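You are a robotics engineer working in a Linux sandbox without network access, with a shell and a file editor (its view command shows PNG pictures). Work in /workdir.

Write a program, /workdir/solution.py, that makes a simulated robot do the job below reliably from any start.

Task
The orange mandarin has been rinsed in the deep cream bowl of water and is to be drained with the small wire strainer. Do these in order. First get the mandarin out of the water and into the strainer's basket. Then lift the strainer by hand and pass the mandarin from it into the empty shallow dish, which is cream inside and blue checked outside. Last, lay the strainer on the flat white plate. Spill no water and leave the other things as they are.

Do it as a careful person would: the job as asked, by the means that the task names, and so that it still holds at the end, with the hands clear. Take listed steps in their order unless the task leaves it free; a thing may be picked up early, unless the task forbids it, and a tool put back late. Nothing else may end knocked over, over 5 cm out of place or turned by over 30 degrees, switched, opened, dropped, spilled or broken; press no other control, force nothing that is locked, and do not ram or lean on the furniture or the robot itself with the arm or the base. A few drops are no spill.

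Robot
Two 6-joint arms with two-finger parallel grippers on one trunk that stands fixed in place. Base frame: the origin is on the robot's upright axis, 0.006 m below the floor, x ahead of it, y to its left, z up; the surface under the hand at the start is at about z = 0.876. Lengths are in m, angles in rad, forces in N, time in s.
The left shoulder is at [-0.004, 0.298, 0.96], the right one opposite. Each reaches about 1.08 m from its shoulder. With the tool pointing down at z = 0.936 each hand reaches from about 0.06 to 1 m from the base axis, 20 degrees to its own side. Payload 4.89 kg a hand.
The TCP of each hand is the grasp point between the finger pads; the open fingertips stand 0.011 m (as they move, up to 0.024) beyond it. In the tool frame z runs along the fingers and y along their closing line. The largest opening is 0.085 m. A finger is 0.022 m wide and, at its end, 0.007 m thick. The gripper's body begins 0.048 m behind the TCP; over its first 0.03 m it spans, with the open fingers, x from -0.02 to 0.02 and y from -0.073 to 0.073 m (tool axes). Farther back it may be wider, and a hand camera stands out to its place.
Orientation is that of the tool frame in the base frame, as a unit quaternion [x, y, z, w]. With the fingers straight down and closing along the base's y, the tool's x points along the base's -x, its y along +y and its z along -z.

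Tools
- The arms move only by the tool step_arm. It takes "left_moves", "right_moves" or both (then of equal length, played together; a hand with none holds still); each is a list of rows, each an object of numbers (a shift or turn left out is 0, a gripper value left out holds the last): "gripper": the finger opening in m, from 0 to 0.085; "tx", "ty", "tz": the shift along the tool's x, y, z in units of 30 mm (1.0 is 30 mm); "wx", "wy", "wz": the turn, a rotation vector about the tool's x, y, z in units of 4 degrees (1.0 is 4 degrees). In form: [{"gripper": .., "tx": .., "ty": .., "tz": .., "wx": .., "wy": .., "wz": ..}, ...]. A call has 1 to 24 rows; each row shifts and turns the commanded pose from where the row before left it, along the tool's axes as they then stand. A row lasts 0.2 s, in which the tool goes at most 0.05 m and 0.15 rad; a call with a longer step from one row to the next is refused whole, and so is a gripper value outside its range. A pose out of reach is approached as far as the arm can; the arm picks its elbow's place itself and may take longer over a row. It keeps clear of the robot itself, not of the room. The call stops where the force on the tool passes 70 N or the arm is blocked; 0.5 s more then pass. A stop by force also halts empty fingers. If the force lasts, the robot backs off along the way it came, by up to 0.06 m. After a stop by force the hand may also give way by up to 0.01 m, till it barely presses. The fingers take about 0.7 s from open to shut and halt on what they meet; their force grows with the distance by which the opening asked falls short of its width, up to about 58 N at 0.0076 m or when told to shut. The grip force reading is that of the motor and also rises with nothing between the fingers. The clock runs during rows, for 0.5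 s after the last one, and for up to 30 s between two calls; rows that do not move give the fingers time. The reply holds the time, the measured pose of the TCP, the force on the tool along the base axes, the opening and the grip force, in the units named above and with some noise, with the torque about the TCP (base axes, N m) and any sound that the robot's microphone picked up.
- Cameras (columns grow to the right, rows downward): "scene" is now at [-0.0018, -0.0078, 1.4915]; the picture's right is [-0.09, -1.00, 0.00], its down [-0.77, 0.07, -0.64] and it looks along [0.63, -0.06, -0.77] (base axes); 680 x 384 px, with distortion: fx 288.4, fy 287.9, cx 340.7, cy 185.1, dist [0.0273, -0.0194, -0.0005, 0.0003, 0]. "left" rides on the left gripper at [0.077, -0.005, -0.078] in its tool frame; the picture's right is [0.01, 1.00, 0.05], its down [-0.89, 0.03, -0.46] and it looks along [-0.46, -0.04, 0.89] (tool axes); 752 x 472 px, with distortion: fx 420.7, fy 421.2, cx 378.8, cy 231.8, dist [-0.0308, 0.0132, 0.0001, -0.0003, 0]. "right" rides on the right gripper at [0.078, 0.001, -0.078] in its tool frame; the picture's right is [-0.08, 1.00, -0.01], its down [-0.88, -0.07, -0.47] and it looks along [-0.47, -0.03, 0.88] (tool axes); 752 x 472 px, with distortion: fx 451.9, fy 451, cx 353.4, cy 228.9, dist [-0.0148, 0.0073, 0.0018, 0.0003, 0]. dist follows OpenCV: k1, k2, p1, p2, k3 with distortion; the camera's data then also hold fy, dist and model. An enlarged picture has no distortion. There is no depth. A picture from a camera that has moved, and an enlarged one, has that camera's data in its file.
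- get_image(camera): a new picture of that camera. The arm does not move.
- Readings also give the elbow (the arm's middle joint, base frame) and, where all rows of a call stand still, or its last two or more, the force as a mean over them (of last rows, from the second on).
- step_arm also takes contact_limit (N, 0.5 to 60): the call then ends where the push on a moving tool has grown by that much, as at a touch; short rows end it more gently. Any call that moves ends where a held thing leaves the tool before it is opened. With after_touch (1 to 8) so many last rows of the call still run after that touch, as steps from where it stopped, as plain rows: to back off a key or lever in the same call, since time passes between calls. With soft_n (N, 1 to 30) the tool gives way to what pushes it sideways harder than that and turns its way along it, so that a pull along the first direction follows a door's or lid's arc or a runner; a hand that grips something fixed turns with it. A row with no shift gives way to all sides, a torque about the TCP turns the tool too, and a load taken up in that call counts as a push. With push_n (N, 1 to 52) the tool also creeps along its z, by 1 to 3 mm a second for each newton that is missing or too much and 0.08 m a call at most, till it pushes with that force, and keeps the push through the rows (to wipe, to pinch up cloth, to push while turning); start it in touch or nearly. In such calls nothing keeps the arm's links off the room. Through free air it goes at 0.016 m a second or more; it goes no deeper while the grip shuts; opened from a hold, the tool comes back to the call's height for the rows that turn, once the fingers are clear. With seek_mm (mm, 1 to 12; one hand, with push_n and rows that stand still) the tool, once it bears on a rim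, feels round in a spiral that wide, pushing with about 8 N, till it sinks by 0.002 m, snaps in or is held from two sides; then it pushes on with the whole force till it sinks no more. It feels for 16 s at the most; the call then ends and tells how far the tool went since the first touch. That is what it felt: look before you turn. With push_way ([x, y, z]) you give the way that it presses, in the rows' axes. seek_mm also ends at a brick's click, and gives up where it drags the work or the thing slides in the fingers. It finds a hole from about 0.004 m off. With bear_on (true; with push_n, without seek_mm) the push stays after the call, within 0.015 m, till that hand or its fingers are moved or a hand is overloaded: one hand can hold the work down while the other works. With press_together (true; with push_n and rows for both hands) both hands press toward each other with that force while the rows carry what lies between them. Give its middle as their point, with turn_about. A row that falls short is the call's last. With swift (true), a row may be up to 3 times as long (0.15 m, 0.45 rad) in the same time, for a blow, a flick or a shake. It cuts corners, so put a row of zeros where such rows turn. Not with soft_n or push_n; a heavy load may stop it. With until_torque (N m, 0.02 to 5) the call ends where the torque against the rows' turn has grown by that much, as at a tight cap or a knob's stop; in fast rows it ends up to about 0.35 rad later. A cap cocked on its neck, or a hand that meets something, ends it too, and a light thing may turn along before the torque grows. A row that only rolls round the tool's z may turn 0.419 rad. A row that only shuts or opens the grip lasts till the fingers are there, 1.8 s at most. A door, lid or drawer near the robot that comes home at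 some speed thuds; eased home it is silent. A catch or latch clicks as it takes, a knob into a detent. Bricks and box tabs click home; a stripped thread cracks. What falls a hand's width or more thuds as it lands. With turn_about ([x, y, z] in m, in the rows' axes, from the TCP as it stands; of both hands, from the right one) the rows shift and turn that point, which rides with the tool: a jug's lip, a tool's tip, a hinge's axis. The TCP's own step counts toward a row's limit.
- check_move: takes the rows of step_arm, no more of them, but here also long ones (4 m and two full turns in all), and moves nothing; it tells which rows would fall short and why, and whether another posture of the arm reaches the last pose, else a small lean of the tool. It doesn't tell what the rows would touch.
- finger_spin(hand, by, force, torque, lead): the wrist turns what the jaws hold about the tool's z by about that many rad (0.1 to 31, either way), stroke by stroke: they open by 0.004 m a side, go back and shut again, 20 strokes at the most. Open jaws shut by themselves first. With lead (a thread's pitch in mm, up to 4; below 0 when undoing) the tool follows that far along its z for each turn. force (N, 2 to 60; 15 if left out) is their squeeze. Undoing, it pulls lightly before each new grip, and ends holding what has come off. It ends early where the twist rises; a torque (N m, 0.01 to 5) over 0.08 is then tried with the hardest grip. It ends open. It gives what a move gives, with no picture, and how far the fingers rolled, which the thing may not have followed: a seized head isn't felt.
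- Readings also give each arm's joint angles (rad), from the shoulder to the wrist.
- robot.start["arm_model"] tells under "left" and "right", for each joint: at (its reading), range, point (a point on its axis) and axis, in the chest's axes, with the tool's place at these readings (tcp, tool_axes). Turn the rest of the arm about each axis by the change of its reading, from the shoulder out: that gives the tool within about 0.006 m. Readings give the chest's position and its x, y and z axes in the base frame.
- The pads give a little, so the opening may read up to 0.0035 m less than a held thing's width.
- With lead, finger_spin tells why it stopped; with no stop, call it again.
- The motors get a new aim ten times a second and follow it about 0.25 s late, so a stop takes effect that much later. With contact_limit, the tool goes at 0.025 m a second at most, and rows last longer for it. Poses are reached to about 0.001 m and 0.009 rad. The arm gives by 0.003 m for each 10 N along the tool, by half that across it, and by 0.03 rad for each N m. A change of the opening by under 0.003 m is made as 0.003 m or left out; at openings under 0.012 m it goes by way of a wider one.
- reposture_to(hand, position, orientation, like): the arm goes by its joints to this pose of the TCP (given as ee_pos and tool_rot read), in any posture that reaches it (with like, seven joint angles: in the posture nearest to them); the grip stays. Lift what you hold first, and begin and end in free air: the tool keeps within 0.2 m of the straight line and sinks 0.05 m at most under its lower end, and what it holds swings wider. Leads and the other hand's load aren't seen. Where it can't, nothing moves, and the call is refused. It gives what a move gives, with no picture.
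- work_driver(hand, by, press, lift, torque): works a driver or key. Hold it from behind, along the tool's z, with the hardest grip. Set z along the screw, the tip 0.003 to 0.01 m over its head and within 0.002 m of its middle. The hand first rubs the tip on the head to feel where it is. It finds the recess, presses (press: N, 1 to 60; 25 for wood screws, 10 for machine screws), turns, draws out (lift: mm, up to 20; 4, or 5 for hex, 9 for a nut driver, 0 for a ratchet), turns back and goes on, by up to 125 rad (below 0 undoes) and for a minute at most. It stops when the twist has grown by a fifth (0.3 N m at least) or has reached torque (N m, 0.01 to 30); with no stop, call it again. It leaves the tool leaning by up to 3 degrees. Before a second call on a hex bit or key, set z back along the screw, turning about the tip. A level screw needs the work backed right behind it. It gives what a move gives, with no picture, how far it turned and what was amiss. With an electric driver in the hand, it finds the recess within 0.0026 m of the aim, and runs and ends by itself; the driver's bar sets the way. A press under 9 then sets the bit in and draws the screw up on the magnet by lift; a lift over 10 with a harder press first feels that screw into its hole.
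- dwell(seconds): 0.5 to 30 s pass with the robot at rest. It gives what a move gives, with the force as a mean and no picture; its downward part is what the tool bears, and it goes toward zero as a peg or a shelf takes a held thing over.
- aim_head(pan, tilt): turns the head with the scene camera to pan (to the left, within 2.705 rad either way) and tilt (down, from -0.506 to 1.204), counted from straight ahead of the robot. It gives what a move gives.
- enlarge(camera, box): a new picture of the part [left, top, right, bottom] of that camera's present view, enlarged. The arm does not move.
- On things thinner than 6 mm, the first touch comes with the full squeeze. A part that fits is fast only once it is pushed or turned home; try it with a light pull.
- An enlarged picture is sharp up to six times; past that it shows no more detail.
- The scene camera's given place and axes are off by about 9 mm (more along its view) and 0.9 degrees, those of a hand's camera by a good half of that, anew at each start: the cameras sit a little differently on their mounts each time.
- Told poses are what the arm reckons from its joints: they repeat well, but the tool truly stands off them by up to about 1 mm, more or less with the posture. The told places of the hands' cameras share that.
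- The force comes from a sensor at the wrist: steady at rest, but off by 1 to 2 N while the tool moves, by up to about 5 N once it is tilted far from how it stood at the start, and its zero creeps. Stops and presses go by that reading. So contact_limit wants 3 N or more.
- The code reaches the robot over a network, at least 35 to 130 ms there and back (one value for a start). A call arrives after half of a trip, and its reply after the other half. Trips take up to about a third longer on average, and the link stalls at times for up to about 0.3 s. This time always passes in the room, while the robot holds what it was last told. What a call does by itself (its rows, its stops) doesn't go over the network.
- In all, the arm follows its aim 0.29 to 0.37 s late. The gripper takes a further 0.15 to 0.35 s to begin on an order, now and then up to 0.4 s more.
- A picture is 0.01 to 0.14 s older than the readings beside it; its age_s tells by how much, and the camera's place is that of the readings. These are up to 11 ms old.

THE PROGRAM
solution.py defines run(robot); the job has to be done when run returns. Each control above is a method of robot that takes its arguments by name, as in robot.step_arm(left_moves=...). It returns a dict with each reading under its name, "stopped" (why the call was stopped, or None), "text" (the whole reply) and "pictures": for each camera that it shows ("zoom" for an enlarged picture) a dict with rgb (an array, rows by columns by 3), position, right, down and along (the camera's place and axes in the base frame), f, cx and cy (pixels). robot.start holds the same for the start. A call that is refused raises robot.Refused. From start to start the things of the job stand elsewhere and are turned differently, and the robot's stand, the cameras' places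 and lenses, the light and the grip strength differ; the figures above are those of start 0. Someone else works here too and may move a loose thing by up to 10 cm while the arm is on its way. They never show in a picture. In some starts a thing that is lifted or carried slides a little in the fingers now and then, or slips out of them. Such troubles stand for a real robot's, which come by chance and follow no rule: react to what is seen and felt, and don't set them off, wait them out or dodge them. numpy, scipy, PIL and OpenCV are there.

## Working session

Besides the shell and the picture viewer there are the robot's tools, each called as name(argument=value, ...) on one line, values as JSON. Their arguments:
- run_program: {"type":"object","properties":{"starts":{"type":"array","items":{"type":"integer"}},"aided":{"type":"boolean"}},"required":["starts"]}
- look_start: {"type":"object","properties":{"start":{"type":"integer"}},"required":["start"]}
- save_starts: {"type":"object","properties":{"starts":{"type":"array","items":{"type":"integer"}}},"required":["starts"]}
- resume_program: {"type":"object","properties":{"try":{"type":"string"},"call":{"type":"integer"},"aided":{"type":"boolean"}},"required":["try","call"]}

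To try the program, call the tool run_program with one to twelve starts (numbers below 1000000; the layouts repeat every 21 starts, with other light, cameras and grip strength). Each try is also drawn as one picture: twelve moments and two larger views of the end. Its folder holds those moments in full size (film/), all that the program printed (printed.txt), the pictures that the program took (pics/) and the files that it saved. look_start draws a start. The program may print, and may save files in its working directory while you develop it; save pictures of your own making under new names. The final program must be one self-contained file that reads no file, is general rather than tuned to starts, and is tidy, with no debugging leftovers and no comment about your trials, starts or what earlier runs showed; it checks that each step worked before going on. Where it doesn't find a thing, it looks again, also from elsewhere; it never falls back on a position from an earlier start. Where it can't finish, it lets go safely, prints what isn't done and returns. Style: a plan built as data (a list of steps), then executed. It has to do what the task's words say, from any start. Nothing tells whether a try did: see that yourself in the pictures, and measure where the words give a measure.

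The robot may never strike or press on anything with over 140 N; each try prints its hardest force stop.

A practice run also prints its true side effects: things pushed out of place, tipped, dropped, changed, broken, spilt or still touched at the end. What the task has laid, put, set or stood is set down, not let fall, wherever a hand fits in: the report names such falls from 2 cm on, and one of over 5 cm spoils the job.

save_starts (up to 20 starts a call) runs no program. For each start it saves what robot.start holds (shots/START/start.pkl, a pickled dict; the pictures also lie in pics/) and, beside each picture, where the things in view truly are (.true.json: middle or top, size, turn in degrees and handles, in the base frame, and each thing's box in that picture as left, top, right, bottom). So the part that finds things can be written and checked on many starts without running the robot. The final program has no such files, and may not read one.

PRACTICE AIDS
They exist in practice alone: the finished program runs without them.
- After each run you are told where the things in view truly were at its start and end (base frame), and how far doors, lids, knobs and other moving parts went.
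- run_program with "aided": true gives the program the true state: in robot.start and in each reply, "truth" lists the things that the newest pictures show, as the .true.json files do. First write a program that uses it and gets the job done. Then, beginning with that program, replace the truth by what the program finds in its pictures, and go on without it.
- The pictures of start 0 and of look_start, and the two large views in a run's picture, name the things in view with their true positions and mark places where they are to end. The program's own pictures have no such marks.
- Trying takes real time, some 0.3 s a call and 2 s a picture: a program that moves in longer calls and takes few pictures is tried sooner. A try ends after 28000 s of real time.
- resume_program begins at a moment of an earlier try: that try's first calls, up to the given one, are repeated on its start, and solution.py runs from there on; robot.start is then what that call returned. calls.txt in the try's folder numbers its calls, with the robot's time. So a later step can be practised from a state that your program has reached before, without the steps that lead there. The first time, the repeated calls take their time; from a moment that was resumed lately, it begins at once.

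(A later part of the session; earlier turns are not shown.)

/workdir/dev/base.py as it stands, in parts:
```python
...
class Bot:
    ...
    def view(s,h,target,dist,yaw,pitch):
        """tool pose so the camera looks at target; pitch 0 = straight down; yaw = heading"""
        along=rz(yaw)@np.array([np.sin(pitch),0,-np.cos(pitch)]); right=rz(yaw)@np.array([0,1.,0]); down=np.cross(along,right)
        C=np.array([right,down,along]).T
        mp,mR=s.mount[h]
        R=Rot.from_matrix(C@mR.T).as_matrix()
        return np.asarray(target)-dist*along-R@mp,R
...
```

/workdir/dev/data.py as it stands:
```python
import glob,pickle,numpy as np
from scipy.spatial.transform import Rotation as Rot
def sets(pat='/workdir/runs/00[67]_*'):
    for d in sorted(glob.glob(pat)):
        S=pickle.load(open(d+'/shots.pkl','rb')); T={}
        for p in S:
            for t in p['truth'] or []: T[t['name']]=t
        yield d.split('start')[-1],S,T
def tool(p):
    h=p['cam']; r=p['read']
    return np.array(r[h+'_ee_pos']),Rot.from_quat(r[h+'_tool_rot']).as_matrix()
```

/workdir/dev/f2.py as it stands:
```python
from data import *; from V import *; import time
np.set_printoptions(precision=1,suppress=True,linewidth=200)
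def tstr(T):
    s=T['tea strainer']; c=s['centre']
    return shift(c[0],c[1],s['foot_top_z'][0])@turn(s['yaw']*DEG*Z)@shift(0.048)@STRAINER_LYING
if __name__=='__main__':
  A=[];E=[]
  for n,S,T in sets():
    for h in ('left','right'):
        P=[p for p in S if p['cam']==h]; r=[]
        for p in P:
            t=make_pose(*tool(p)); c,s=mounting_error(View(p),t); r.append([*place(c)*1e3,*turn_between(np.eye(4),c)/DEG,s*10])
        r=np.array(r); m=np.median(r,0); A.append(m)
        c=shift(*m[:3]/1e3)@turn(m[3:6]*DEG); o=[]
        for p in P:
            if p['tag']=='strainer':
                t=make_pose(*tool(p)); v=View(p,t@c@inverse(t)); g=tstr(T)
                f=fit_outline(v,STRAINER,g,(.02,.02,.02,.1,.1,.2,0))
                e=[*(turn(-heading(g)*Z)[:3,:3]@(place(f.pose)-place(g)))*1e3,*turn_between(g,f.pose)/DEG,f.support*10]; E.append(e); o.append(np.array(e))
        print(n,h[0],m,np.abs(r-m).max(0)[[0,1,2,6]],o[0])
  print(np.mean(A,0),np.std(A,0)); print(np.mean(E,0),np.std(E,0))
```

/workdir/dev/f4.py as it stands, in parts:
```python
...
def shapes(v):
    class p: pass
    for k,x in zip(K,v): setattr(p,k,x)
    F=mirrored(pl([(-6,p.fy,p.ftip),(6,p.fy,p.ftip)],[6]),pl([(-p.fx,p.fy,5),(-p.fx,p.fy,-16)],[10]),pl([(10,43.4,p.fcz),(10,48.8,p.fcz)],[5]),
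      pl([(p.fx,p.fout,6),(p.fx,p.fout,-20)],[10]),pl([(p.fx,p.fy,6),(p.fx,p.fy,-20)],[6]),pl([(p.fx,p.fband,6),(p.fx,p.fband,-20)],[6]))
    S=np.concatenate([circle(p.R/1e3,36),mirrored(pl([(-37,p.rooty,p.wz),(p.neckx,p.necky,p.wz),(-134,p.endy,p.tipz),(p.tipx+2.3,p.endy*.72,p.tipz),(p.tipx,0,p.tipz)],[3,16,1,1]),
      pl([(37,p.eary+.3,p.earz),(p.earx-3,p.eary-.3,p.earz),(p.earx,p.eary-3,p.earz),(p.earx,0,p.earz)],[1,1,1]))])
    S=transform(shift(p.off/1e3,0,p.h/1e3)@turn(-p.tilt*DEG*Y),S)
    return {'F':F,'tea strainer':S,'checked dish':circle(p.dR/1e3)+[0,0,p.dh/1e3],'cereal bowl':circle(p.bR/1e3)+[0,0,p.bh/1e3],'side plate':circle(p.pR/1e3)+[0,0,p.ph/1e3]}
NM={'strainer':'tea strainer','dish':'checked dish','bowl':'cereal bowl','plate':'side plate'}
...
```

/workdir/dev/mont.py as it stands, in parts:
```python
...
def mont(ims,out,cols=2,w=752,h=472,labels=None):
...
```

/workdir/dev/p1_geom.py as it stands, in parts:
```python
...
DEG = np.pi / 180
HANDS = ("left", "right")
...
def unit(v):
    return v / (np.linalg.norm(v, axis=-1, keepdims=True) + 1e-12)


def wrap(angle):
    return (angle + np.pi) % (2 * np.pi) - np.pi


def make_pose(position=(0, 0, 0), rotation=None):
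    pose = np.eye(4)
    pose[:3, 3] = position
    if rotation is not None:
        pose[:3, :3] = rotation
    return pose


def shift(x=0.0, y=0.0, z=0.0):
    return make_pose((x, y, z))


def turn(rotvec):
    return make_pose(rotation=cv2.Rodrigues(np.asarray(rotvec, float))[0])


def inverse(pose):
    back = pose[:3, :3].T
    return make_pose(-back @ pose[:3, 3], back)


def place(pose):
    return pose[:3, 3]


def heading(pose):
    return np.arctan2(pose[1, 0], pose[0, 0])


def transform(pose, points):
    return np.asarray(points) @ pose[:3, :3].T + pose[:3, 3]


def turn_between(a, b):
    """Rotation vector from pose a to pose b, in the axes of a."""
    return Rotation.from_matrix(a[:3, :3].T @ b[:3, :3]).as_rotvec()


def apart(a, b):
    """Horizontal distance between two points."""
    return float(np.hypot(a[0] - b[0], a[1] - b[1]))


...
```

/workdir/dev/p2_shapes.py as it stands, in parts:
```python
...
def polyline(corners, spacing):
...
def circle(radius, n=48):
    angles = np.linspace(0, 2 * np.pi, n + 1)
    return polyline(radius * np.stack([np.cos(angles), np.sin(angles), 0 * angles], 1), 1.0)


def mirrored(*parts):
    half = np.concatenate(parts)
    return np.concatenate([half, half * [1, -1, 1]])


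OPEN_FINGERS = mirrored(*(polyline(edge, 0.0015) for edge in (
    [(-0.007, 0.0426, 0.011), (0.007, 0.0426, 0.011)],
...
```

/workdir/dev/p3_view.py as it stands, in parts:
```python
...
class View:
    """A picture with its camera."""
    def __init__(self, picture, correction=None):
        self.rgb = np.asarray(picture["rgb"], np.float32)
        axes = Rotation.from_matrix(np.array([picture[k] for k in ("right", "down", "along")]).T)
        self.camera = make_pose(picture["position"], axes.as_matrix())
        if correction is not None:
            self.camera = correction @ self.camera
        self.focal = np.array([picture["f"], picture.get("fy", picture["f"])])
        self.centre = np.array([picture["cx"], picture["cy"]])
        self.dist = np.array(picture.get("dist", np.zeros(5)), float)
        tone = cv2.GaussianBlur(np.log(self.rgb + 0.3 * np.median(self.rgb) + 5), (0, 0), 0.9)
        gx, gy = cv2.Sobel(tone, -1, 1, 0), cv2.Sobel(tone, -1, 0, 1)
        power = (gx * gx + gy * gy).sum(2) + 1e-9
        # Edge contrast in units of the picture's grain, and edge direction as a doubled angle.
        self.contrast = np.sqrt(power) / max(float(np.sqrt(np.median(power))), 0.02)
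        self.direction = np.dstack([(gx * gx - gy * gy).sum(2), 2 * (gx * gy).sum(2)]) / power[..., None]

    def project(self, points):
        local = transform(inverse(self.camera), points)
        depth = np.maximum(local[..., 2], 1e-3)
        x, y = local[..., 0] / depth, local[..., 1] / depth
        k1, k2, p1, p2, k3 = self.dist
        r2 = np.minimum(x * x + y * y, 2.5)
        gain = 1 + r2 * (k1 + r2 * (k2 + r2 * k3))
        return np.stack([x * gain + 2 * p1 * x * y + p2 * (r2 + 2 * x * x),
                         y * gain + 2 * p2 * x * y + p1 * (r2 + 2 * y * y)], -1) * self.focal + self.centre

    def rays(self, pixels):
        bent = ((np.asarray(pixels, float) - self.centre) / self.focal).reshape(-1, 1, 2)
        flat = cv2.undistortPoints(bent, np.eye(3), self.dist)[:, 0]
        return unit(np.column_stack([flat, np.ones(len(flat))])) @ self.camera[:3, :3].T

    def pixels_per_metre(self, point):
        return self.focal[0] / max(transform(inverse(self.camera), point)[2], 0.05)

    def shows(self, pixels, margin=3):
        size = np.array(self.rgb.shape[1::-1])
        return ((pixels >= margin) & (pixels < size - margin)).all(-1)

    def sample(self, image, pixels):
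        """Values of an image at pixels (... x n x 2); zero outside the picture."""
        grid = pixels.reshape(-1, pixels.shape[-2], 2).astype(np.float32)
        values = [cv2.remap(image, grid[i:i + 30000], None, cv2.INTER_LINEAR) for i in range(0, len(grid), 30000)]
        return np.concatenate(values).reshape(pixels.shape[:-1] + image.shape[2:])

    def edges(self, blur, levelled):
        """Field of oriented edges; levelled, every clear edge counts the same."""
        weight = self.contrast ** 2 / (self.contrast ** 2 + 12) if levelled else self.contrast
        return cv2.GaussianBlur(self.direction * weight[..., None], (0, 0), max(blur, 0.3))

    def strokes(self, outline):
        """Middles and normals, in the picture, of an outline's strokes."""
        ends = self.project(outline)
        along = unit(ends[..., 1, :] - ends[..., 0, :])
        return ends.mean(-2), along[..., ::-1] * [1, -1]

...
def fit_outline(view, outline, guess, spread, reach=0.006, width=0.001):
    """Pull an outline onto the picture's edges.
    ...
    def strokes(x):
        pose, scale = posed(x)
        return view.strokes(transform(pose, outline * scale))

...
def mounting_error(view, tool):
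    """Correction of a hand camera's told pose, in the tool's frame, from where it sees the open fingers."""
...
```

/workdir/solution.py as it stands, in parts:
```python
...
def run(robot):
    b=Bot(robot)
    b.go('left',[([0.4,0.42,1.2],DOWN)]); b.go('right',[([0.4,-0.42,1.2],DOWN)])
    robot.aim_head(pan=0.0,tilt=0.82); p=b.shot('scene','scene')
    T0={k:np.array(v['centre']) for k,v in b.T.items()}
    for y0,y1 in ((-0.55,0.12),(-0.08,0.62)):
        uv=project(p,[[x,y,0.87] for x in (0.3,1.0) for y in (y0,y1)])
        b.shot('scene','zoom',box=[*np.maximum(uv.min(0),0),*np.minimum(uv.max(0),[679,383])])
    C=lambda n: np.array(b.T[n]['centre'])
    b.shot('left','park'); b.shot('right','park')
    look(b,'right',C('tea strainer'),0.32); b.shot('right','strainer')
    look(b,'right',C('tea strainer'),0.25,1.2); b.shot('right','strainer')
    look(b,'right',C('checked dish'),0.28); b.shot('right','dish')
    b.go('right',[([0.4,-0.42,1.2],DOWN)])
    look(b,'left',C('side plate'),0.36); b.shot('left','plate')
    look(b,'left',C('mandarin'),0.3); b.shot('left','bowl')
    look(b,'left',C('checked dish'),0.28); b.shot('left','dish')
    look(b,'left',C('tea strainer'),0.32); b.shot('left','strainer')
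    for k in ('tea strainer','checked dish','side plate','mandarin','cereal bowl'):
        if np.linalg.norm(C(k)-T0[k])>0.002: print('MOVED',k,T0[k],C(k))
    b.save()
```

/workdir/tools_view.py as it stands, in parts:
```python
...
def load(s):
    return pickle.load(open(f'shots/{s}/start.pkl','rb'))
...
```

```bash
cd /workdir/dev; python3 - <<'E'
s=open('p2_shapes.py').read()
i=s.index('OPEN_FINGERS')
s=s[:i]+'''OPEN_FINGERS = mirrored(*(polyline(edge, spacing) for edge, spacing in (
    ([(-0.006, 0.0427, 0.0104), (0.006, 0.0427, 0.0104)], 0.002),
    ([(-0.011, 0.0427, 0.005), (-0.011, 0.0427, -0.016)], 0.003),
    ([(0.010, 0.0432, 0.0084), (0.010, 0.0488, 0.0084)], 0.0007),
    ([(0.011, 0.0493, 0.006), (0.011, 0.0493, -0.020)], 0.003),
    ([(0.011, 0.0442, 0.006), (0.011, 0.0442, -0.020)], 0.005),
    ([(0.011, 0.0427, 0.006), (0.011, 0.0427, -0.020)], 0.005))))

# The strainer's frame lies in the middle of its rim: z out of the basket, the handle along -x.
BASKET_RADIUS = 0.0337
STRAINER_RIM = circle(BASKET_RADIUS, 36)
STRAINER_HANDLE = mirrored(polyline([(-0.037, 0.0097, -0.0015), (-0.056, 0.0061, -0.0015), (-0.134, 0.008, -0.0005),
                                     (-0.1405, 0.0057, -0.0005), (-0.143, 0, -0.0005)], 0.005))
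STRAINER_EAR = mirrored(polyline([(0.037, 0.0073, -0.003), (0.0435, 0.0067, -0.003), (0.0465, 0.004, -0.003),
                                  (0.0465, 0, -0.003)], 0.005))
STRAINER = np.concatenate([STRAINER_RIM, STRAINER_HANDLE, STRAINER_EAR])
HANDLE_SLOPE = 14 * DEG
STRAINER_LYING = shift(z=0.038) @ turn(-HANDLE_SLOPE * Y)

Vessel = namedtuple("Vessel", "radius height floor")
VESSELS = {"bowl": Vessel(0.0747, 0.066, 0.008), "dish": Vessel(0.066, 0.030, 0.004), "plate": Vessel(0.095, 0.020, 0.006)}
FRUIT_RADIUS, FRUIT_HALF_HEIGHT = 0.0305, 0.023


'''
open('p2_shapes.py','w').write(s)
E
cat > p4_find.py <<'E'
# ---------------------------------------------------------------- finding things

def best_places(view, outlines, region, level, step, count):
    """Places on the plane z = level where one of the outlines matches best, the best first."""
    xs, ys = (np.arange(low, high, step) for low, high in region)
    grid = np.stack([*np.meshgrid(xs, ys), np.full((len(ys), len(xs)), level)], -1)
    shown = view.shows(view.project(grid))
    if not shown.any():
        return []
    cells = grid[shown]
    field = view.edges(0.7 * step * view.pixels_per_metre(cells.mean(0)), levelled=True)
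    scores = np.zeros(shown.shape)
    for outline in outlines:
        parts = [view.response(field, *view.strokes(chunk[:, None, None] + outline)).mean(1)
                 for chunk in np.array_split(cells, len(cells) // 2000 + 1)]
        scores[shown] = np.maximum(scores[shown], np.concatenate(parts))
    peaks = (scores == ndimage.maximum_filter(scores, 5)) & (scores > 0.1)
    return grid[peaks][np.argsort(-scores[peaks])[:count]]


def find_strainer(view, region, level, lying=STRAINER_LYING):
    """Best fit of the strainer, lying on a surface at that level, or None."""
    def turned(outline, n):
        return np.array([transform(turn(2 * np.pi * k / n * Z) @ lying, outline) for k in range(n)])

    whole = turned(STRAINER, 120)
    guesses = []
    for point in best_places(view, turned(circle(BASKET_RADIUS, 18), 4), region, level, 0.004, 20):
        field = view.edges(0.002 * view.pixels_per_metre(point), levelled=True)
        response = view.response(field, *view.strokes(whole + point))
        scores = np.minimum(*(part.mean(1) for part in np.split(response, [len(STRAINER_RIM)], 1))) + response.mean(1)
        guesses.append((scores.max(), shift(*point) @ turn(2 * np.pi * scores.argmax() / len(whole) * Z) @ lying))
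    guesses.sort(key=lambda guess: -guess[0])
    fits = [fit_outline(view, STRAINER, pose, (0.01, 0.01, 0.002, 0.08, 0.04, 0.1, 0.02)) for _, pose in guesses[:3]]
    return max(fits, key=lambda fit: fit.support, default=None)


def find_vessel(view, name, region, level):
    vessel = VESSELS[name]
    rim = circle(vessel.radius)
    fits = []
    for point in best_places(view, [circle(vessel.radius, 30)], region, level + vessel.height, 0.004, 4):
        fit = fit_outline(view, rim, shift(*point), (0.01, 0.01, 0, 0, 0, 0, 0.02), width=0.0012)
        fits.append(fit)
    return fits


E
cat p1_geom.py p2_shapes.py p3_view.py p4_find.py > V.py
sed -i 's/shift(0.048)/shift(0.0455)/; s/(.02,.02,.02,.1,.1,.2,0)/(0.01, 0.01, 0.002, 0.08, 0.04, 0.1, 0.02)/' f2.py
python3 f2.py | cut -c1-110 &
cat > f5.py <<'E'
from data import *; from V import *; from f2 import tstr; import time
np.set_printoptions(precision=2,suppress=True,linewidth=200)
REG=((0.25,1.0),(-0.6,0.7))
NM={'dish':'checked dish','bowl':'cereal bowl','plate':'side plate'}
out=open('/tmp/f5.txt','w')
def feat(v,f,name):
    V_=VESSELS[name]; 
    ring=lambda r,z: v.sample(v.rgb,v.project(circle(r*V_.radius)[:,0]+place(f.pose)+[0,0,z]))
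    ins=np.concatenate([ring(r,0) for r in (.2,.4,.6,.8)]); o=np.concatenate([ring(r,-V_.height) for r in (1.3,1.5,1.7)])
    a=np.log(np.median(ins,0)/np.median(o,0)); l=np.log(ins.mean(1)+1)
    return np.array([a.mean(),a[0]-a[2],np.subtract(*np.percentile(l,[80,20]))])
for n,S,T in sets():
    t0=time.time(); v=View(S[1]); f=find_strainer(v,REG,0.87); g=tstr(T)
    print(n,'str',(place(f.pose)-place(g))*1e3,round(wrap(heading(f.pose)-heading(g))/DEG),round(f.scale,2),round(f.support,2),round(time.time()-t0,1),file=out)
    for name,i in (('dish',1),('dish',2),('bowl',2),('plate',2)):
        v=View(S[i])
        for f in find_vessel(v,name,REG,.87):
            d=apart(place(f.pose),T[NM[name]]['centre'])
            print(name,int(d<.03),f.support,f.scale,*feat(v,f,name),d,n,i,file=out)
E
python3 f5.py; wait; grep str /tmp/f5.txt; python3 - <<'E'
import numpy as np
np.set_printoptions(precision=2,suppress=True,linewidth=200)
L=[l.split() for l in open('/tmp/f5.txt') if 'str' not in l]
for n in ('dish','bowl','plate'):
    A=np.array([l[1:] for l in L if l[0]==n],float)
    G=A[A[:,0]==1]; G=np.array([max(G[(G[:,7]==s)&(G[:,8]==i)],key=lambda r:r[1]) for s,i in set(map(tuple,G[:,7:]))])
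    print(n,len(G)); print(np.percentile(G,[0,10,50,100],axis=0)[:,1:7]); B=A[A[:,0]==0]; print('false'); print(B[np.argsort(-B[:,1])[:5],1:])
E
```

```text
21 l [-3.3  8.5  6.  -0.   0.  -0.2  9.7] [0.4 0.1 0.3 0.3] [ 0.9 -0.3  0.1  0.2 -1.  -0.5  8.8]
21 r [ 5.7 -2.9 -4.1 -0.4  0.2  0.2  9.9] [0.2 0.2 0.2 0.1] [ 0.7 -0.7  0.4  0.1  0.1 -0.5  9.8]
22 l [-3.1 -2.3 -8.6  0.1  0.   0.2  9.6] [0.1 0.2 0.4 0.3] [-0.1 -0.  -0.   0.1 -0.3 -0.1  9.3]
22 r [-6.9 -2.7  4.  -0.4  0.1  0.8  9.9] [0.3 0.4 0.1 0.3] [ 0.1  0.8  0.1 -0.   0.3 -0.   9.8]
23 l [ 2.7 -3.5 -2.9  0.1 -0.1  0.   9.3] [0.5 0.5 0.8 0.8] [-0.5  1.8  0.2 -5.  -1.2  2.   9.1]
23 r [-1.8 -4.4  5.6  0.   0.3  0.5  9.9] [0.3 0.5 0.3 0.1] [ 0.7  1.3  0.4  3.7 -0.2  0.3  9.3]
24 l [ 1.9  1.3 -0.8 -0.5 -0.1 -0.1  9.7] [0.2 0.4 0.4 0.6] [-0.8 -1.8 -0.7  2.1 -0.4 -0.5  8.5]
24 r [-0.8 -0.4  5.3 -0.3  0.2  0.3  9.8] [0.2 0.3 0.2 0.3] [-0.5 -0.3 -0.5 -1.   0.3 -0.9  8.8]
25 l [-0.4 -1.1  5.  -0.1  0.3 -0.   9.4] [0.3 0.8 0.5 0.4] [-0.4 -0.3  1.2 -0.2 -1.5 -0.7  8.4]
25 r [-0.6 -3.3  9.6 -0.2 -0.1 -0.2  9.7] [0.2 0.1 0.2 0.7] [ 0.8 -0.1  0.5  0.7 -1.7  0.9  9.2]
26 l [-7.2 -2.1  3.9  0.   0.3 -0.   9.6] [0.1 0.4 0.3 0.5] [ 0.9 -0.5  1.5 -2.4 -1.7 -1.   7.6]
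26 r [-5.6 -2.1  1.3 -0.3  0.  -0.2  9.7] [0.3 0.2 0.2 0.5] [-0.  -1.3  0.3 -0.4 -0.7 -0.2  9.3]
27 l [-1.   3.   4.3  0.   0.3 -0.2  9.7] [0.7 0.3 0.3 0.3] [-1.1 -0.5 -0.3  1.2 -0.6 -1.4  8.2]
27 r [-5.2  5.   2.6 -0.   0.1 -0.2  9.6] [0.4 0.6 0.2 0.3] [-0.1  0.2  0.2  0.9 -1.6 -0.8  8.6]
30 l [-1.4 -2.8  0.7  0.   0.2 -0.2  9.6] [0.3 0.2 0.3 0.4] [ 0.3  0.2  1.3  6.5 -1.1 -0.8  7.4]
30 r [ 1.4  4.6 -3.  -0.7 -0.2 -0.3 10. ] [0.5 0.4 0.2 0.2] [ 1.  -1.2  0.4  0.2  0.1 -0.4  9.7]
32 l [ 1.2 -4.2 -7.1 -0.2  0.1 -0.2  9.3] [0.2 0.2 0.7 0.5] [ 0.1 -0.3  0.2 -1.3 -1.  -0.9  9.3]
32 r [-0.2 -2.6 -4.3  0.3  0.1 -0.5  9.7] [0.2 0.6 0.5 0.4] [-1.3  1.7  0.5  1.2 -1.  -1.   8.8]
35 l [ 4.1 -1.7 -7.3  0.2 -0.   0.1  9.6] [0.3 0.3 0.2 0.6] [ 1.   1.3  0.5  3.2 -0.   1.2  8.4]
35 r [-0.6  5.  -6.5  0.1 -0.1 -0.2  9.7] [0.5 0.5 0.4 0.2] [-1.   0.2  0.   2.6 -0.1 -0.1  9.1]
36 l [-3.2  0.  -8.  -0.5  0.   0.   9.9] [0.2 0.1 0.7 0.4] [ 0.4 -1.   0.3 -1.1  0.4  0.7  8.7]
36 r [-0.5  0.  -1.7  0.2  0.2  0.1  9.7] [0.4 0.2 0.4 0.6] [-1.9  0.8  0.7 -1.1 -2.6 -0.3  9.2]
40 l [ 0.4 -2.9 -4.7 -0.1  0.2  0.2  9.8] [0.4 0.3 1.  0.2] [ 1.2  0.1 -0.3  1.9  1.5 -0.4  9.5]
40 r [ 0.   2.1  0.1 -0.2  0.3 -0.1 10. ] [0.1 0.2 0.2 0.8] [ 2.4 -0.2  0.6 -2.1 -0.7 -0.5  9.2]
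[-1.  -0.4 -0.4 -0.1  0.1 -0.   9.7] [3.1 3.4 5.1 0.3 0.1 0.3 0.2]
[-0.1 -0.1  0.3 -0.2 -0.6 -0.3  8.9] [1.1 0.8 0.5 2.8 1.  0.7 0.5]
21 str [15.85  5.43 -6.32] -2 1.0 0.82 1.1
22 str [-7.93  5.23  4.72] 1 1.02 0.95 1.1
23 str [ 16.05 -20.73   1.91] 0 1.02 0.95 1.1
24 str [ 9.44  8.4  -5.11] -2 0.98 0.67 1.1
25 str [-14.51 -11.69   1.18] 2 1.02 0.78 1.1
26 str [-9.36  8.52 -5.62] -1 0.99 0.8 1.1
27 str [-7.4  14.24  8.67] 0 0.99 0.81 1.0
30 str [-24.35  -4.59   6.02] 0 0.94 0.86 1.1
32 str [-9.66 18.07  7.35] 1 1.0 0.89 1.1
35 str [-19.89 -12.83   8.05] 0 1.03 0.98 1.0
36 str [-5.93 -1.51 -4.44] -1 1.0 0.93 1.1
40 str [-1.2  12.   -2.11] 0 0.99 0.95 1.0
dish 22
[[ 0.94  0.97  0.11 -0.03  0.1   0.01]
 [ 0.96  0.97  0.13 -0.01  0.1   0.01]
 [ 1.    1.01  0.24  0.03  0.12  0.01]
 [ 1.    1.03  0.38  0.09  0.17  0.02]]
false
[[ 0.87  0.97 -0.06 -0.02  0.36  0.64 26.    1.  ]
 [ 0.85  0.99 -0.13 -0.07  0.41  0.49 27.    1.  ]
 [ 0.85  1.09 -0.11  0.24  0.22  0.2  32.    2.  ]
 [ 0.84  1.02 -0.24 -0.07  0.34  0.69 30.    1.  ]
 [ 0.83  0.94 -0.97  0.03  0.37  0.56 22.    1.  ]]
bowl 12
[[ 0.42  0.94 -0.24  0.22  0.24  0.01]
 [ 0.73  0.96 -0.18  0.24  0.25  0.01]
 [ 0.88  0.98 -0.12  0.28  0.27  0.02]
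 [ 0.94  1.01  0.04  0.31  0.31  0.03]]
false
[[ 0.78  0.94  0.23  0.09  1.08  0.28 24.    2.  ]
 [ 0.65  0.93 -0.27  0.47  0.62  0.04 23.    2.  ]
 [ 0.58  1.02  0.19 -0.06  0.06  0.19 32.    2.  ]
 [ 0.55  1.04  0.33 -0.07  0.04  0.23 27.    2.  ]
 [ 0.5   0.98 -0.37  0.56  0.43  0.05 35.    2.  ]]
plate 9
[[ 0.69  0.98  0.22 -0.11  0.05  0.01]
 [ 0.94  0.98  0.3  -0.1   0.05  0.01]
 [ 1.    1.    0.41 -0.08  0.07  0.02]
 [ 1.    1.02  0.54 -0.05  0.1   0.03]]
false
[[ 0.88  1.02  0.24 -0.05  0.05  0.03 21.    2.  ]
 [ 0.82  1.01  0.26 -0.06  0.09  0.04 32.    2.  ]
 [ 0.73  1.02  0.24 -0.11  0.08  0.05 30.    2.  ]
 [ 0.69  1.    0.53 -0.07  0.09  0.04 26.    2.  ]
 [ 0.58  0.98 -0.58  1.36  0.18  0.57 36.    2.  ]]
```

```bash
cd /workdir/dev; cat > f6.py <<'E'
from data import *; from V import *; from mont import mont
def orange(v):
    rgb=cv2.GaussianBlur(v.rgb,(0,0),1.0)+1
    flat=rgb.reshape(-1,3)[::7]
    pale=flat[(flat.min(1)>0.55*flat.max(1))&(flat.mean(1)>0.5*flat.mean())]
    white=np.median(pale/pale.mean(1,keepdims=True),0)
    r,g,b=np.moveaxis(rgb/white,2,0)
    return (r-b)/r,(g-b)/np.maximum(r-b,1),r/np.median(pale)
np.set_printoptions(precision=2,suppress=True,linewidth=200)
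A=[];ims=[]
for n,S,T in sets():
    for i in (2,9):
        v=View(S[i]); s,h,l=orange(v)
        m=(s>.6)&(h>.13)&(h<.68)&(l>.3)
        m=cv2.morphologyEx(m.astype(np.uint8),cv2.MORPH_OPEN,np.ones((3,3)))
        lab,k=ndimage.label(m); uv=v.project(np.array(T['mandarin']['centre']))
        d,idx=ndimage.distance_transform_edt(lab==0,return_indices=True); j=lab[tuple(idx[:,int(uv[1]),int(uv[0])])]
        mm=ndimage.binary_erosion(ndimage.binary_fill_holes(lab==j),iterations=2)
        A.append([*np.percentile(s[mm],[10,50]),*np.percentile(h[mm],[2,50,98]),*np.percentile(l[mm],[2,50])])
        if n in('22','24','27','30','35','40'):
            im=S[i]['rgb'].copy(); im[(m>0)&~ndimage.binary_erosion(m,iterations=2)]=[0,255,0]; ims.append(im)
print(np.percentile(A,[0,50,100],axis=0))
mont(ims,'/tmp/a.png',4,376,236)
E
python3 f6.py
```

```text
[[0.55 0.7  0.23 0.36 0.44 0.8  1.34]
 [0.66 0.81 0.31 0.41 0.49 0.94 1.52]
 [0.75 0.89 0.39 0.48 0.55 1.18 1.95]]
```

View /tmp/a.png

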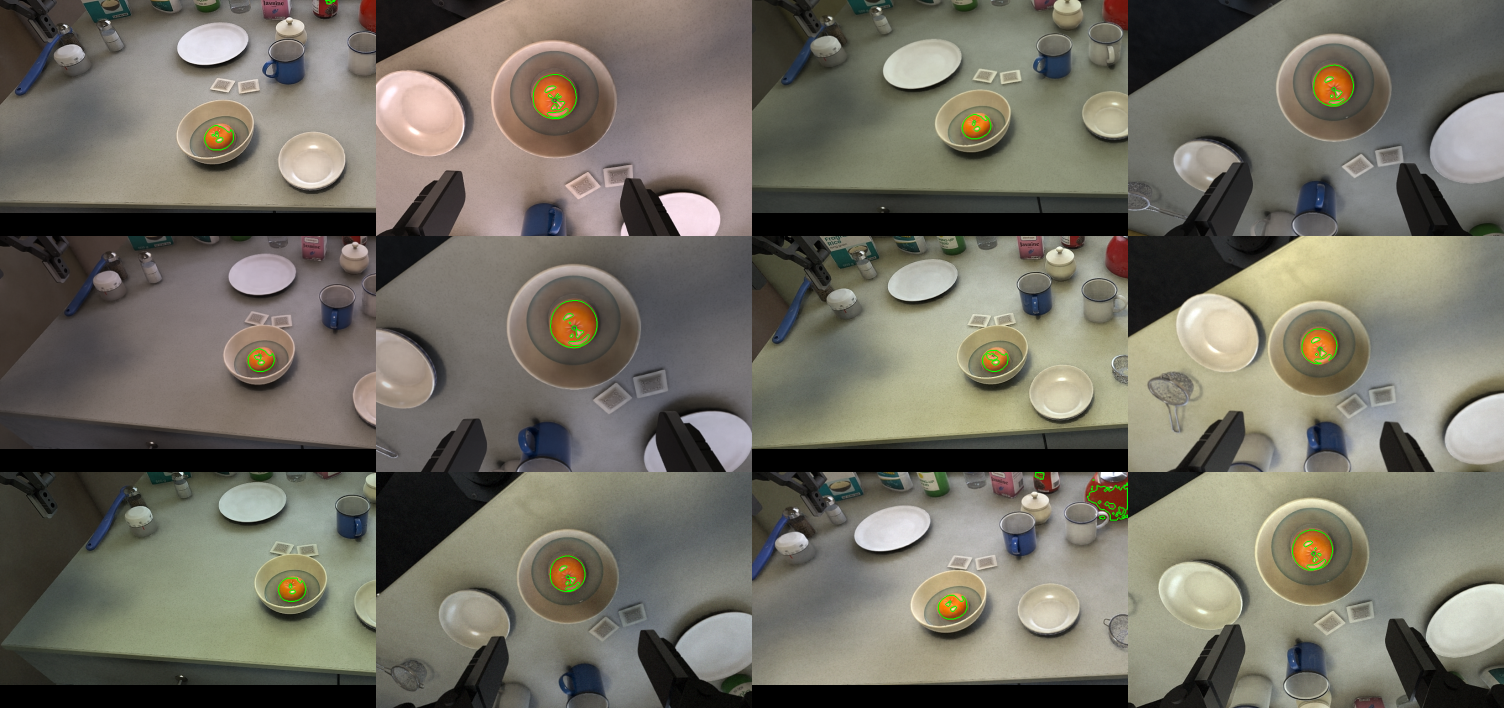

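```bash
cd /workdir/dev; python3 - <<'E'
s=open('p3_view.py').read()
s=s.replace('''/ power[..., None]

''','''/ power[..., None]
        self.colour = self.white_balanced()
        red, green, blue = np.moveaxis(self.colour, 2, 0)
        self.hue = (green - blue) / np.maximum(red - blue, 0.01)
        orange = (blue < 0.47 * red) & (self.hue > 0.17) & (self.hue < 0.72) & (red > 0.25)
        self.orange = cv2.morphologyEx(orange.astype(np.uint8), cv2.MORPH_OPEN, np.ones((3, 3)))
        self.clear = np.pad(np.ones(np.subtract(orange.shape, 6), np.uint8), 3)

    def white_balanced(self):
        """The picture, scaled so that its usual pale colour is (1, 1, 1)."""
        smooth = cv2.GaussianBlur(self.rgb, (0, 0), 1.0) + 1
        some = smooth.reshape(-1, 3)[::7]
        pale = (some.min(1) > 0.55 * some.max(1)) & (some.mean(1) > 0.5 * some.mean())
        return smooth / np.median(some[pale] if pale.any() else some, 0)

''')
s=s.replace('''    def shows(self, pixels, margin=3):
        size = np.array(self.rgb.shape[1::-1])
        return ((pixels >= margin) & (pixels < size - margin)).all(-1)
''','''    def hide(self, pixels):
        """Mark the hull of these pixels as covered by something near."""
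        hull = cv2.convexHull(np.clip(pixels, -5000, 5000).astype(np.int32).reshape(-1, 1, 2))
        cv2.fillConvexPoly(self.clear, hull, 0)
        cv2.polylines(self.clear, [hull], True, 0, 5)

    def shows(self, pixels):
        return self.sample(self.clear, pixels) > 0
''')
open('p3_view.py','w').write(s)
s=open('p2_shapes.py').read()
s=s.replace('''HANDLE_SLOPE = 14''','''BASKET_BODY = np.concatenate([circle(radius, 12)[:, 0] - depth * Z for radius, depth in (
    (0.036, -0.002), (0.036, 0.004), (0.030, 0.018), (0.025, 0.028), (0.016, 0.035), (0.004, 0.037))])
STRAINER_BODY = np.concatenate([BASKET_BODY, STRAINER_HANDLE[::2, 1] - 0.001 * Z, STRAINER_EAR[:, 1] - 0.001 * Z])
HANDLE_SLOPE = 14''')
s=s.replace('''0.0305, 0.023

''','''0.0305, 0.023
FRUIT_SEAT = np.array([0, 0, 0.011])
FRUIT_BODY = np.concatenate([circle(0.03, 8)[:, 0], circle(0.018, 8)[:, 0] - FRUIT_HALF_HEIGHT * Z])


def fingertip_reach(opening):
    """How far the fingertips stand beyond the TCP."""
    return float(np.interp(opening, (0.018, 0.04, 0.06, 0.075, 0.085), (0.024, 0.0224, 0.019, 0.015, 0.011)))


def hand_parts(opening):
    """Corner points, in the tool's frame, of each finger, each linkage, the palm and the camera."""
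    def slab(x, y, z):
        return list(itertools.product(x, y, [z]))

    half, tip, pad = opening / 2, fingertip_reach(opening), (-0.011, 0.011)
    finger = np.array(slab(pad, (half, half + 0.008), tip) + slab(pad, (half, half + 0.015), tip - 0.02)
                      + slab(pad, (half, half + 0.015), tip - 0.04))
    link = np.array(slab(pad, (half, half + 0.03), tip - 0.042) + slab((-0.02, 0.02), (half, 0.06 + 0.3 * half), -0.045))
    palm = np.concatenate([circle(0.043, 6)[:, 0] + depth * Z for depth in (-0.075, -0.14)])
    camera = np.array([corner for z in (-0.07, -0.11) for corner in slab((0.06, 0.11), (-0.022, 0.022), z)])
    return [finger, finger * [1, -1, 1], link, link * [1, -1, 1], palm, camera]

''')
open('p2_shapes.py','w').write(s)
E
cat > p4_find.py <<'E'
# ---------------------------------------------------------------- finding things

WORK_AREA = ((0.24, 1.06), (-0.66, 0.72))
STRAINER_SPREAD = (0.01, 0.01, 0.002, 0.08, 0.05, 0.1, 0.015)
RIM_SPREAD = (0.01, 0.01, 0, 0, 0, 0, 0.015)
GOOD_SUPPORT = 0.6


def plane_grid(region, level, step):
    xs, ys = np.meshgrid(*(np.arange(low, high, step) for low, high in region), indexing="ij")
    return np.stack([xs, ys, np.full(xs.shape, level)], -1)


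def around(point, radius):
    return [(value - radius, value + radius) for value in point[:2]]


def match(view, field, outlines):
    """Mean edge response of placed outlines (... x n x 2 x 3) over their visible strokes."""
    middles, normals = view.strokes(outlines)
    shown = view.shows(middles)
    return (view.response(field, middles, normals) * shown).sum(-1) / np.maximum(shown.sum(-1), 0.6 * shown.shape[-1])


def best_places(view, outlines, region, level, count, step=0.004):
    """Places on the plane z = level where one of the outlines matches best, the best first."""
    grid = plane_grid(region, level, step)
    shown = ndimage.binary_dilation(view.shows(view.project(grid)), iterations=12)
    if not shown.any():
        return []
    cells = grid[shown]
    field = view.edges(0.7 * step * view.pixels_per_metre(cells.mean(0)), levelled=True)
    scores = np.zeros(shown.shape)
    for outline in outlines:
        chunks = np.array_split(cells, len(cells) // 2000 + 1)
        scores[shown] = np.maximum(scores[shown],
                                   np.concatenate([match(view, field, c[:, None, None] + outline) for c in chunks]))
    peaks = (scores == ndimage.maximum_filter(scores, 5)) & (scores > 0.05)
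    return grid[peaks][np.argsort(-scores[peaks])[:count]]


def best_fit(fits):
    sound = [fit for fit in fits if fit.support > GOOD_SUPPORT and abs(fit.scale - 1) < 0.1]
    return max(sound, key=lambda fit: fit.support, default=None)


def find_strainer(view, region, level, guess=None):
    """Fit of the strainer near the guess, or else anywhere in the region; None if it isn't seen."""
    def turned(outline, n):
        return np.array([transform(turn(2 * np.pi * k / n * Z) @ STRAINER_LYING, outline) for k in range(n)])

    fits = [] if guess is None else [fit_outline(view, STRAINER, guess, STRAINER_SPREAD)]
    if fits and fits[0].support > 0.75:
        return best_fit(fits)
    whole = turned(STRAINER, 120)
    starts = []
    for point in best_places(view, turned(circle(BASKET_RADIUS, 18), 4), region, level, 20):
        field = view.edges(0.002 * view.pixels_per_metre(point), levelled=True)
        rim, wires = (match(view, field, part + point) for part in np.split(whole, [len(STRAINER_RIM)], 1))
        scores = np.minimum(rim, wires) + (rim + wires) / 2
        starts.append((scores.max(), shift(*point) @ turn(2 * np.pi * scores.argmax() / len(whole) * Z)))
    starts.sort(key=lambda start: -start[0])
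    return best_fit(fits + [fit_outline(view, STRAINER, pose @ STRAINER_LYING, STRAINER_SPREAD) for _, pose in starts[:3]])


def has_vessel_colour(view, name, rim):
    """Whether the inside of a rim looks like that vessel, against the counter round it."""
    def colours(radii, depth):
        pixels = view.project(transform(rim, np.concatenate([circle(r * vessel.radius)[:, 0] for r in radii]) - depth * Z))
        return np.log(view.sample(view.colour, pixels)[view.shows(pixels)])

    vessel = VESSELS[name]
    inside, outside = colours((0.45, 0.6, 0.75, 0.88), 0), colours((1.3, 1.5, 1.7), vessel.height)
    if min(len(inside), len(outside)) < 8:
        return False
    change = np.median(inside, 0) - np.median(outside, 0)
    if name == "bowl":
        return change[0] - change[2] > 0.1
    return change.mean() > 0.02 and np.subtract(*np.percentile(inside.mean(1), (75, 25))) < 0.4


def find_vessel(view, name, region, level, guess=None):
    """Fit of a vessel's rim near the guess, or else anywhere in the region; None if it isn't seen."""
    def fitted(points):
        fits = [fit_outline(view, circle(vessel.radius), shift(x, y, top), RIM_SPREAD, width=0.0012) for x, y, _ in points]
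        return [fit for fit in fits if has_vessel_colour(view, name, fit.pose)]

    vessel = VESSELS[name]
    top = level + vessel.height
    near = [] if guess is None else fitted([place(guess)])
    if near and near[0].support > 0.8:
        return best_fit(near)
    return best_fit(near + fitted(best_places(view, [circle(vessel.radius, 30)], region, top, 4)))


class Sighting(namedtuple("Sighting", "origin ray sine hull")):
    """The cone under which a camera sees a round orange thing; sine is that of its half angle."""

    def at_height(self, z):
        return self.origin + self.ray * (z - self.origin[2]) / min(self.ray[2], -0.05)

    def radius_at(self, point):
        return self.sine * np.linalg.norm(point - self.origin)


def orange_sightings(view):
    sightings = []
    for contour in cv2.findContours(view.orange, cv2.RETR_EXTERNAL, cv2.CHAIN_APPROX_NONE)[0]:
        if cv2.contourArea(contour) < 120:
            continue
        filled = cv2.fillConvexPoly(np.zeros_like(view.orange), cv2.convexHull(contour), 1)
        peel = (filled & view.orange) > 0
        hull = cv2.findContours(filled, cv2.RETR_EXTERNAL, cv2.CHAIN_APPROX_NONE)[0][0][:, 0]
        free = view.shows(hull)
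        if peel.sum() < 0.55 * filled.sum() or not 0.24 < np.median(view.hue[peel]) < 0.64 or free.mean() < 0.25:
            continue
        rays = view.rays(hull[free])
        axis = np.linalg.lstsq(rays, np.ones(len(rays)), rcond=None)[0]
        sine = np.sqrt(max(1 - 1 / (axis @ axis), 1e-9))
        if np.linalg.norm(np.cross(rays, unit(axis)), axis=1).std() < 0.14 * sine:
            sightings.append(Sighting(place(view.camera), unit(axis), sine, hull))
    return sightings


def find_mandarin(view, level):
    """Sighting of an orange thing as large as the mandarin, were its middle at that level; or None."""
    def misfit(sighting):
        point = sighting.at_height(level)
        inside = all(low < value < high for value, (low, high) in zip(point, WORK_AREA))
        return abs(sighting.radius_at(point) / (0.95 * FRUIT_RADIUS) - 1) if inside else 1

    return min((s for s in orange_sightings(view) if misfit(s) < 0.22), key=misfit, default=None)


class Clutter:
    """Where the counter was seen to be bare, and how high things may stand elsewhere."""

    STEP = 0.005
    UNKNOWN = 0.10

    def __init__(self):
        self.cells = plane_grid(WORK_AREA, 0.0, self.STEP)
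        self.sheets = []

    def add(self, view, level):
        """Note the large, smooth, counter-coloured stretches of a picture; the last few pictures count."""
        tint = np.log(view.colour)
        plain = (view.contrast < 3.5) & (tint.mean(2) > -0.9) & (np.ptp(tint, axis=2) < 0.4) & (view.clear > 0)
        plain = cv2.blur(plain.astype(np.float32), (5, 5))
        sheet = ndimage.binary_opening(view.sample(plain, view.project(self.cells + level * Z)) > 0.9, iterations=3)
        labels = ndimage.label(sheet)[0]
        large = np.bincount(labels.ravel()) * self.STEP ** 2 > 0.015
        self.sheets = self.sheets[-3:] + [sheet & large[labels]]

    def heights(self, things):
        bare = np.any(self.sheets, 0) if self.sheets else np.zeros(self.cells.shape[:2], bool)
        if "strainer" in things:
            local = transform(inverse(things["strainer"]), self.cells + place(things["strainer"])[2] * Z)
            bare |= np.hypot(local[..., 0], local[..., 1]) < 0.06
            bare |= (np.abs(local[..., 0] + 0.05) < 0.11) & (np.abs(local[..., 1]) < 0.03)
        if "mandarin" in things:
            bare |= self.distances(place(things["mandarin"])) < 0.045
        heights = np.where(bare, 0.0, self.UNKNOWN)
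        for name in ("plate", "dish", "bowl"):
            if name in things:
                heights[self.distances(place(things[name])) < VESSELS[name].radius + 0.008] = VESSELS[name].height
        return heights

    def distances(self, point):
        return np.linalg.norm(self.cells[..., :2] - point[:2], axis=-1)

    def risk(self, heights, points):
        """How much these points (z from the counter) crowd what stands there; unknown things may be tall."""
        index = np.round((points[:, :2] - self.cells[0, 0, :2]) / self.STEP).astype(int)
        top = heights[tuple(np.clip(index, 0, np.subtract(heights.shape, 1)).T)]
        touching = (top > 0) * np.clip((top + 0.01 - points[:, 2]) / 0.02, 0, 1)
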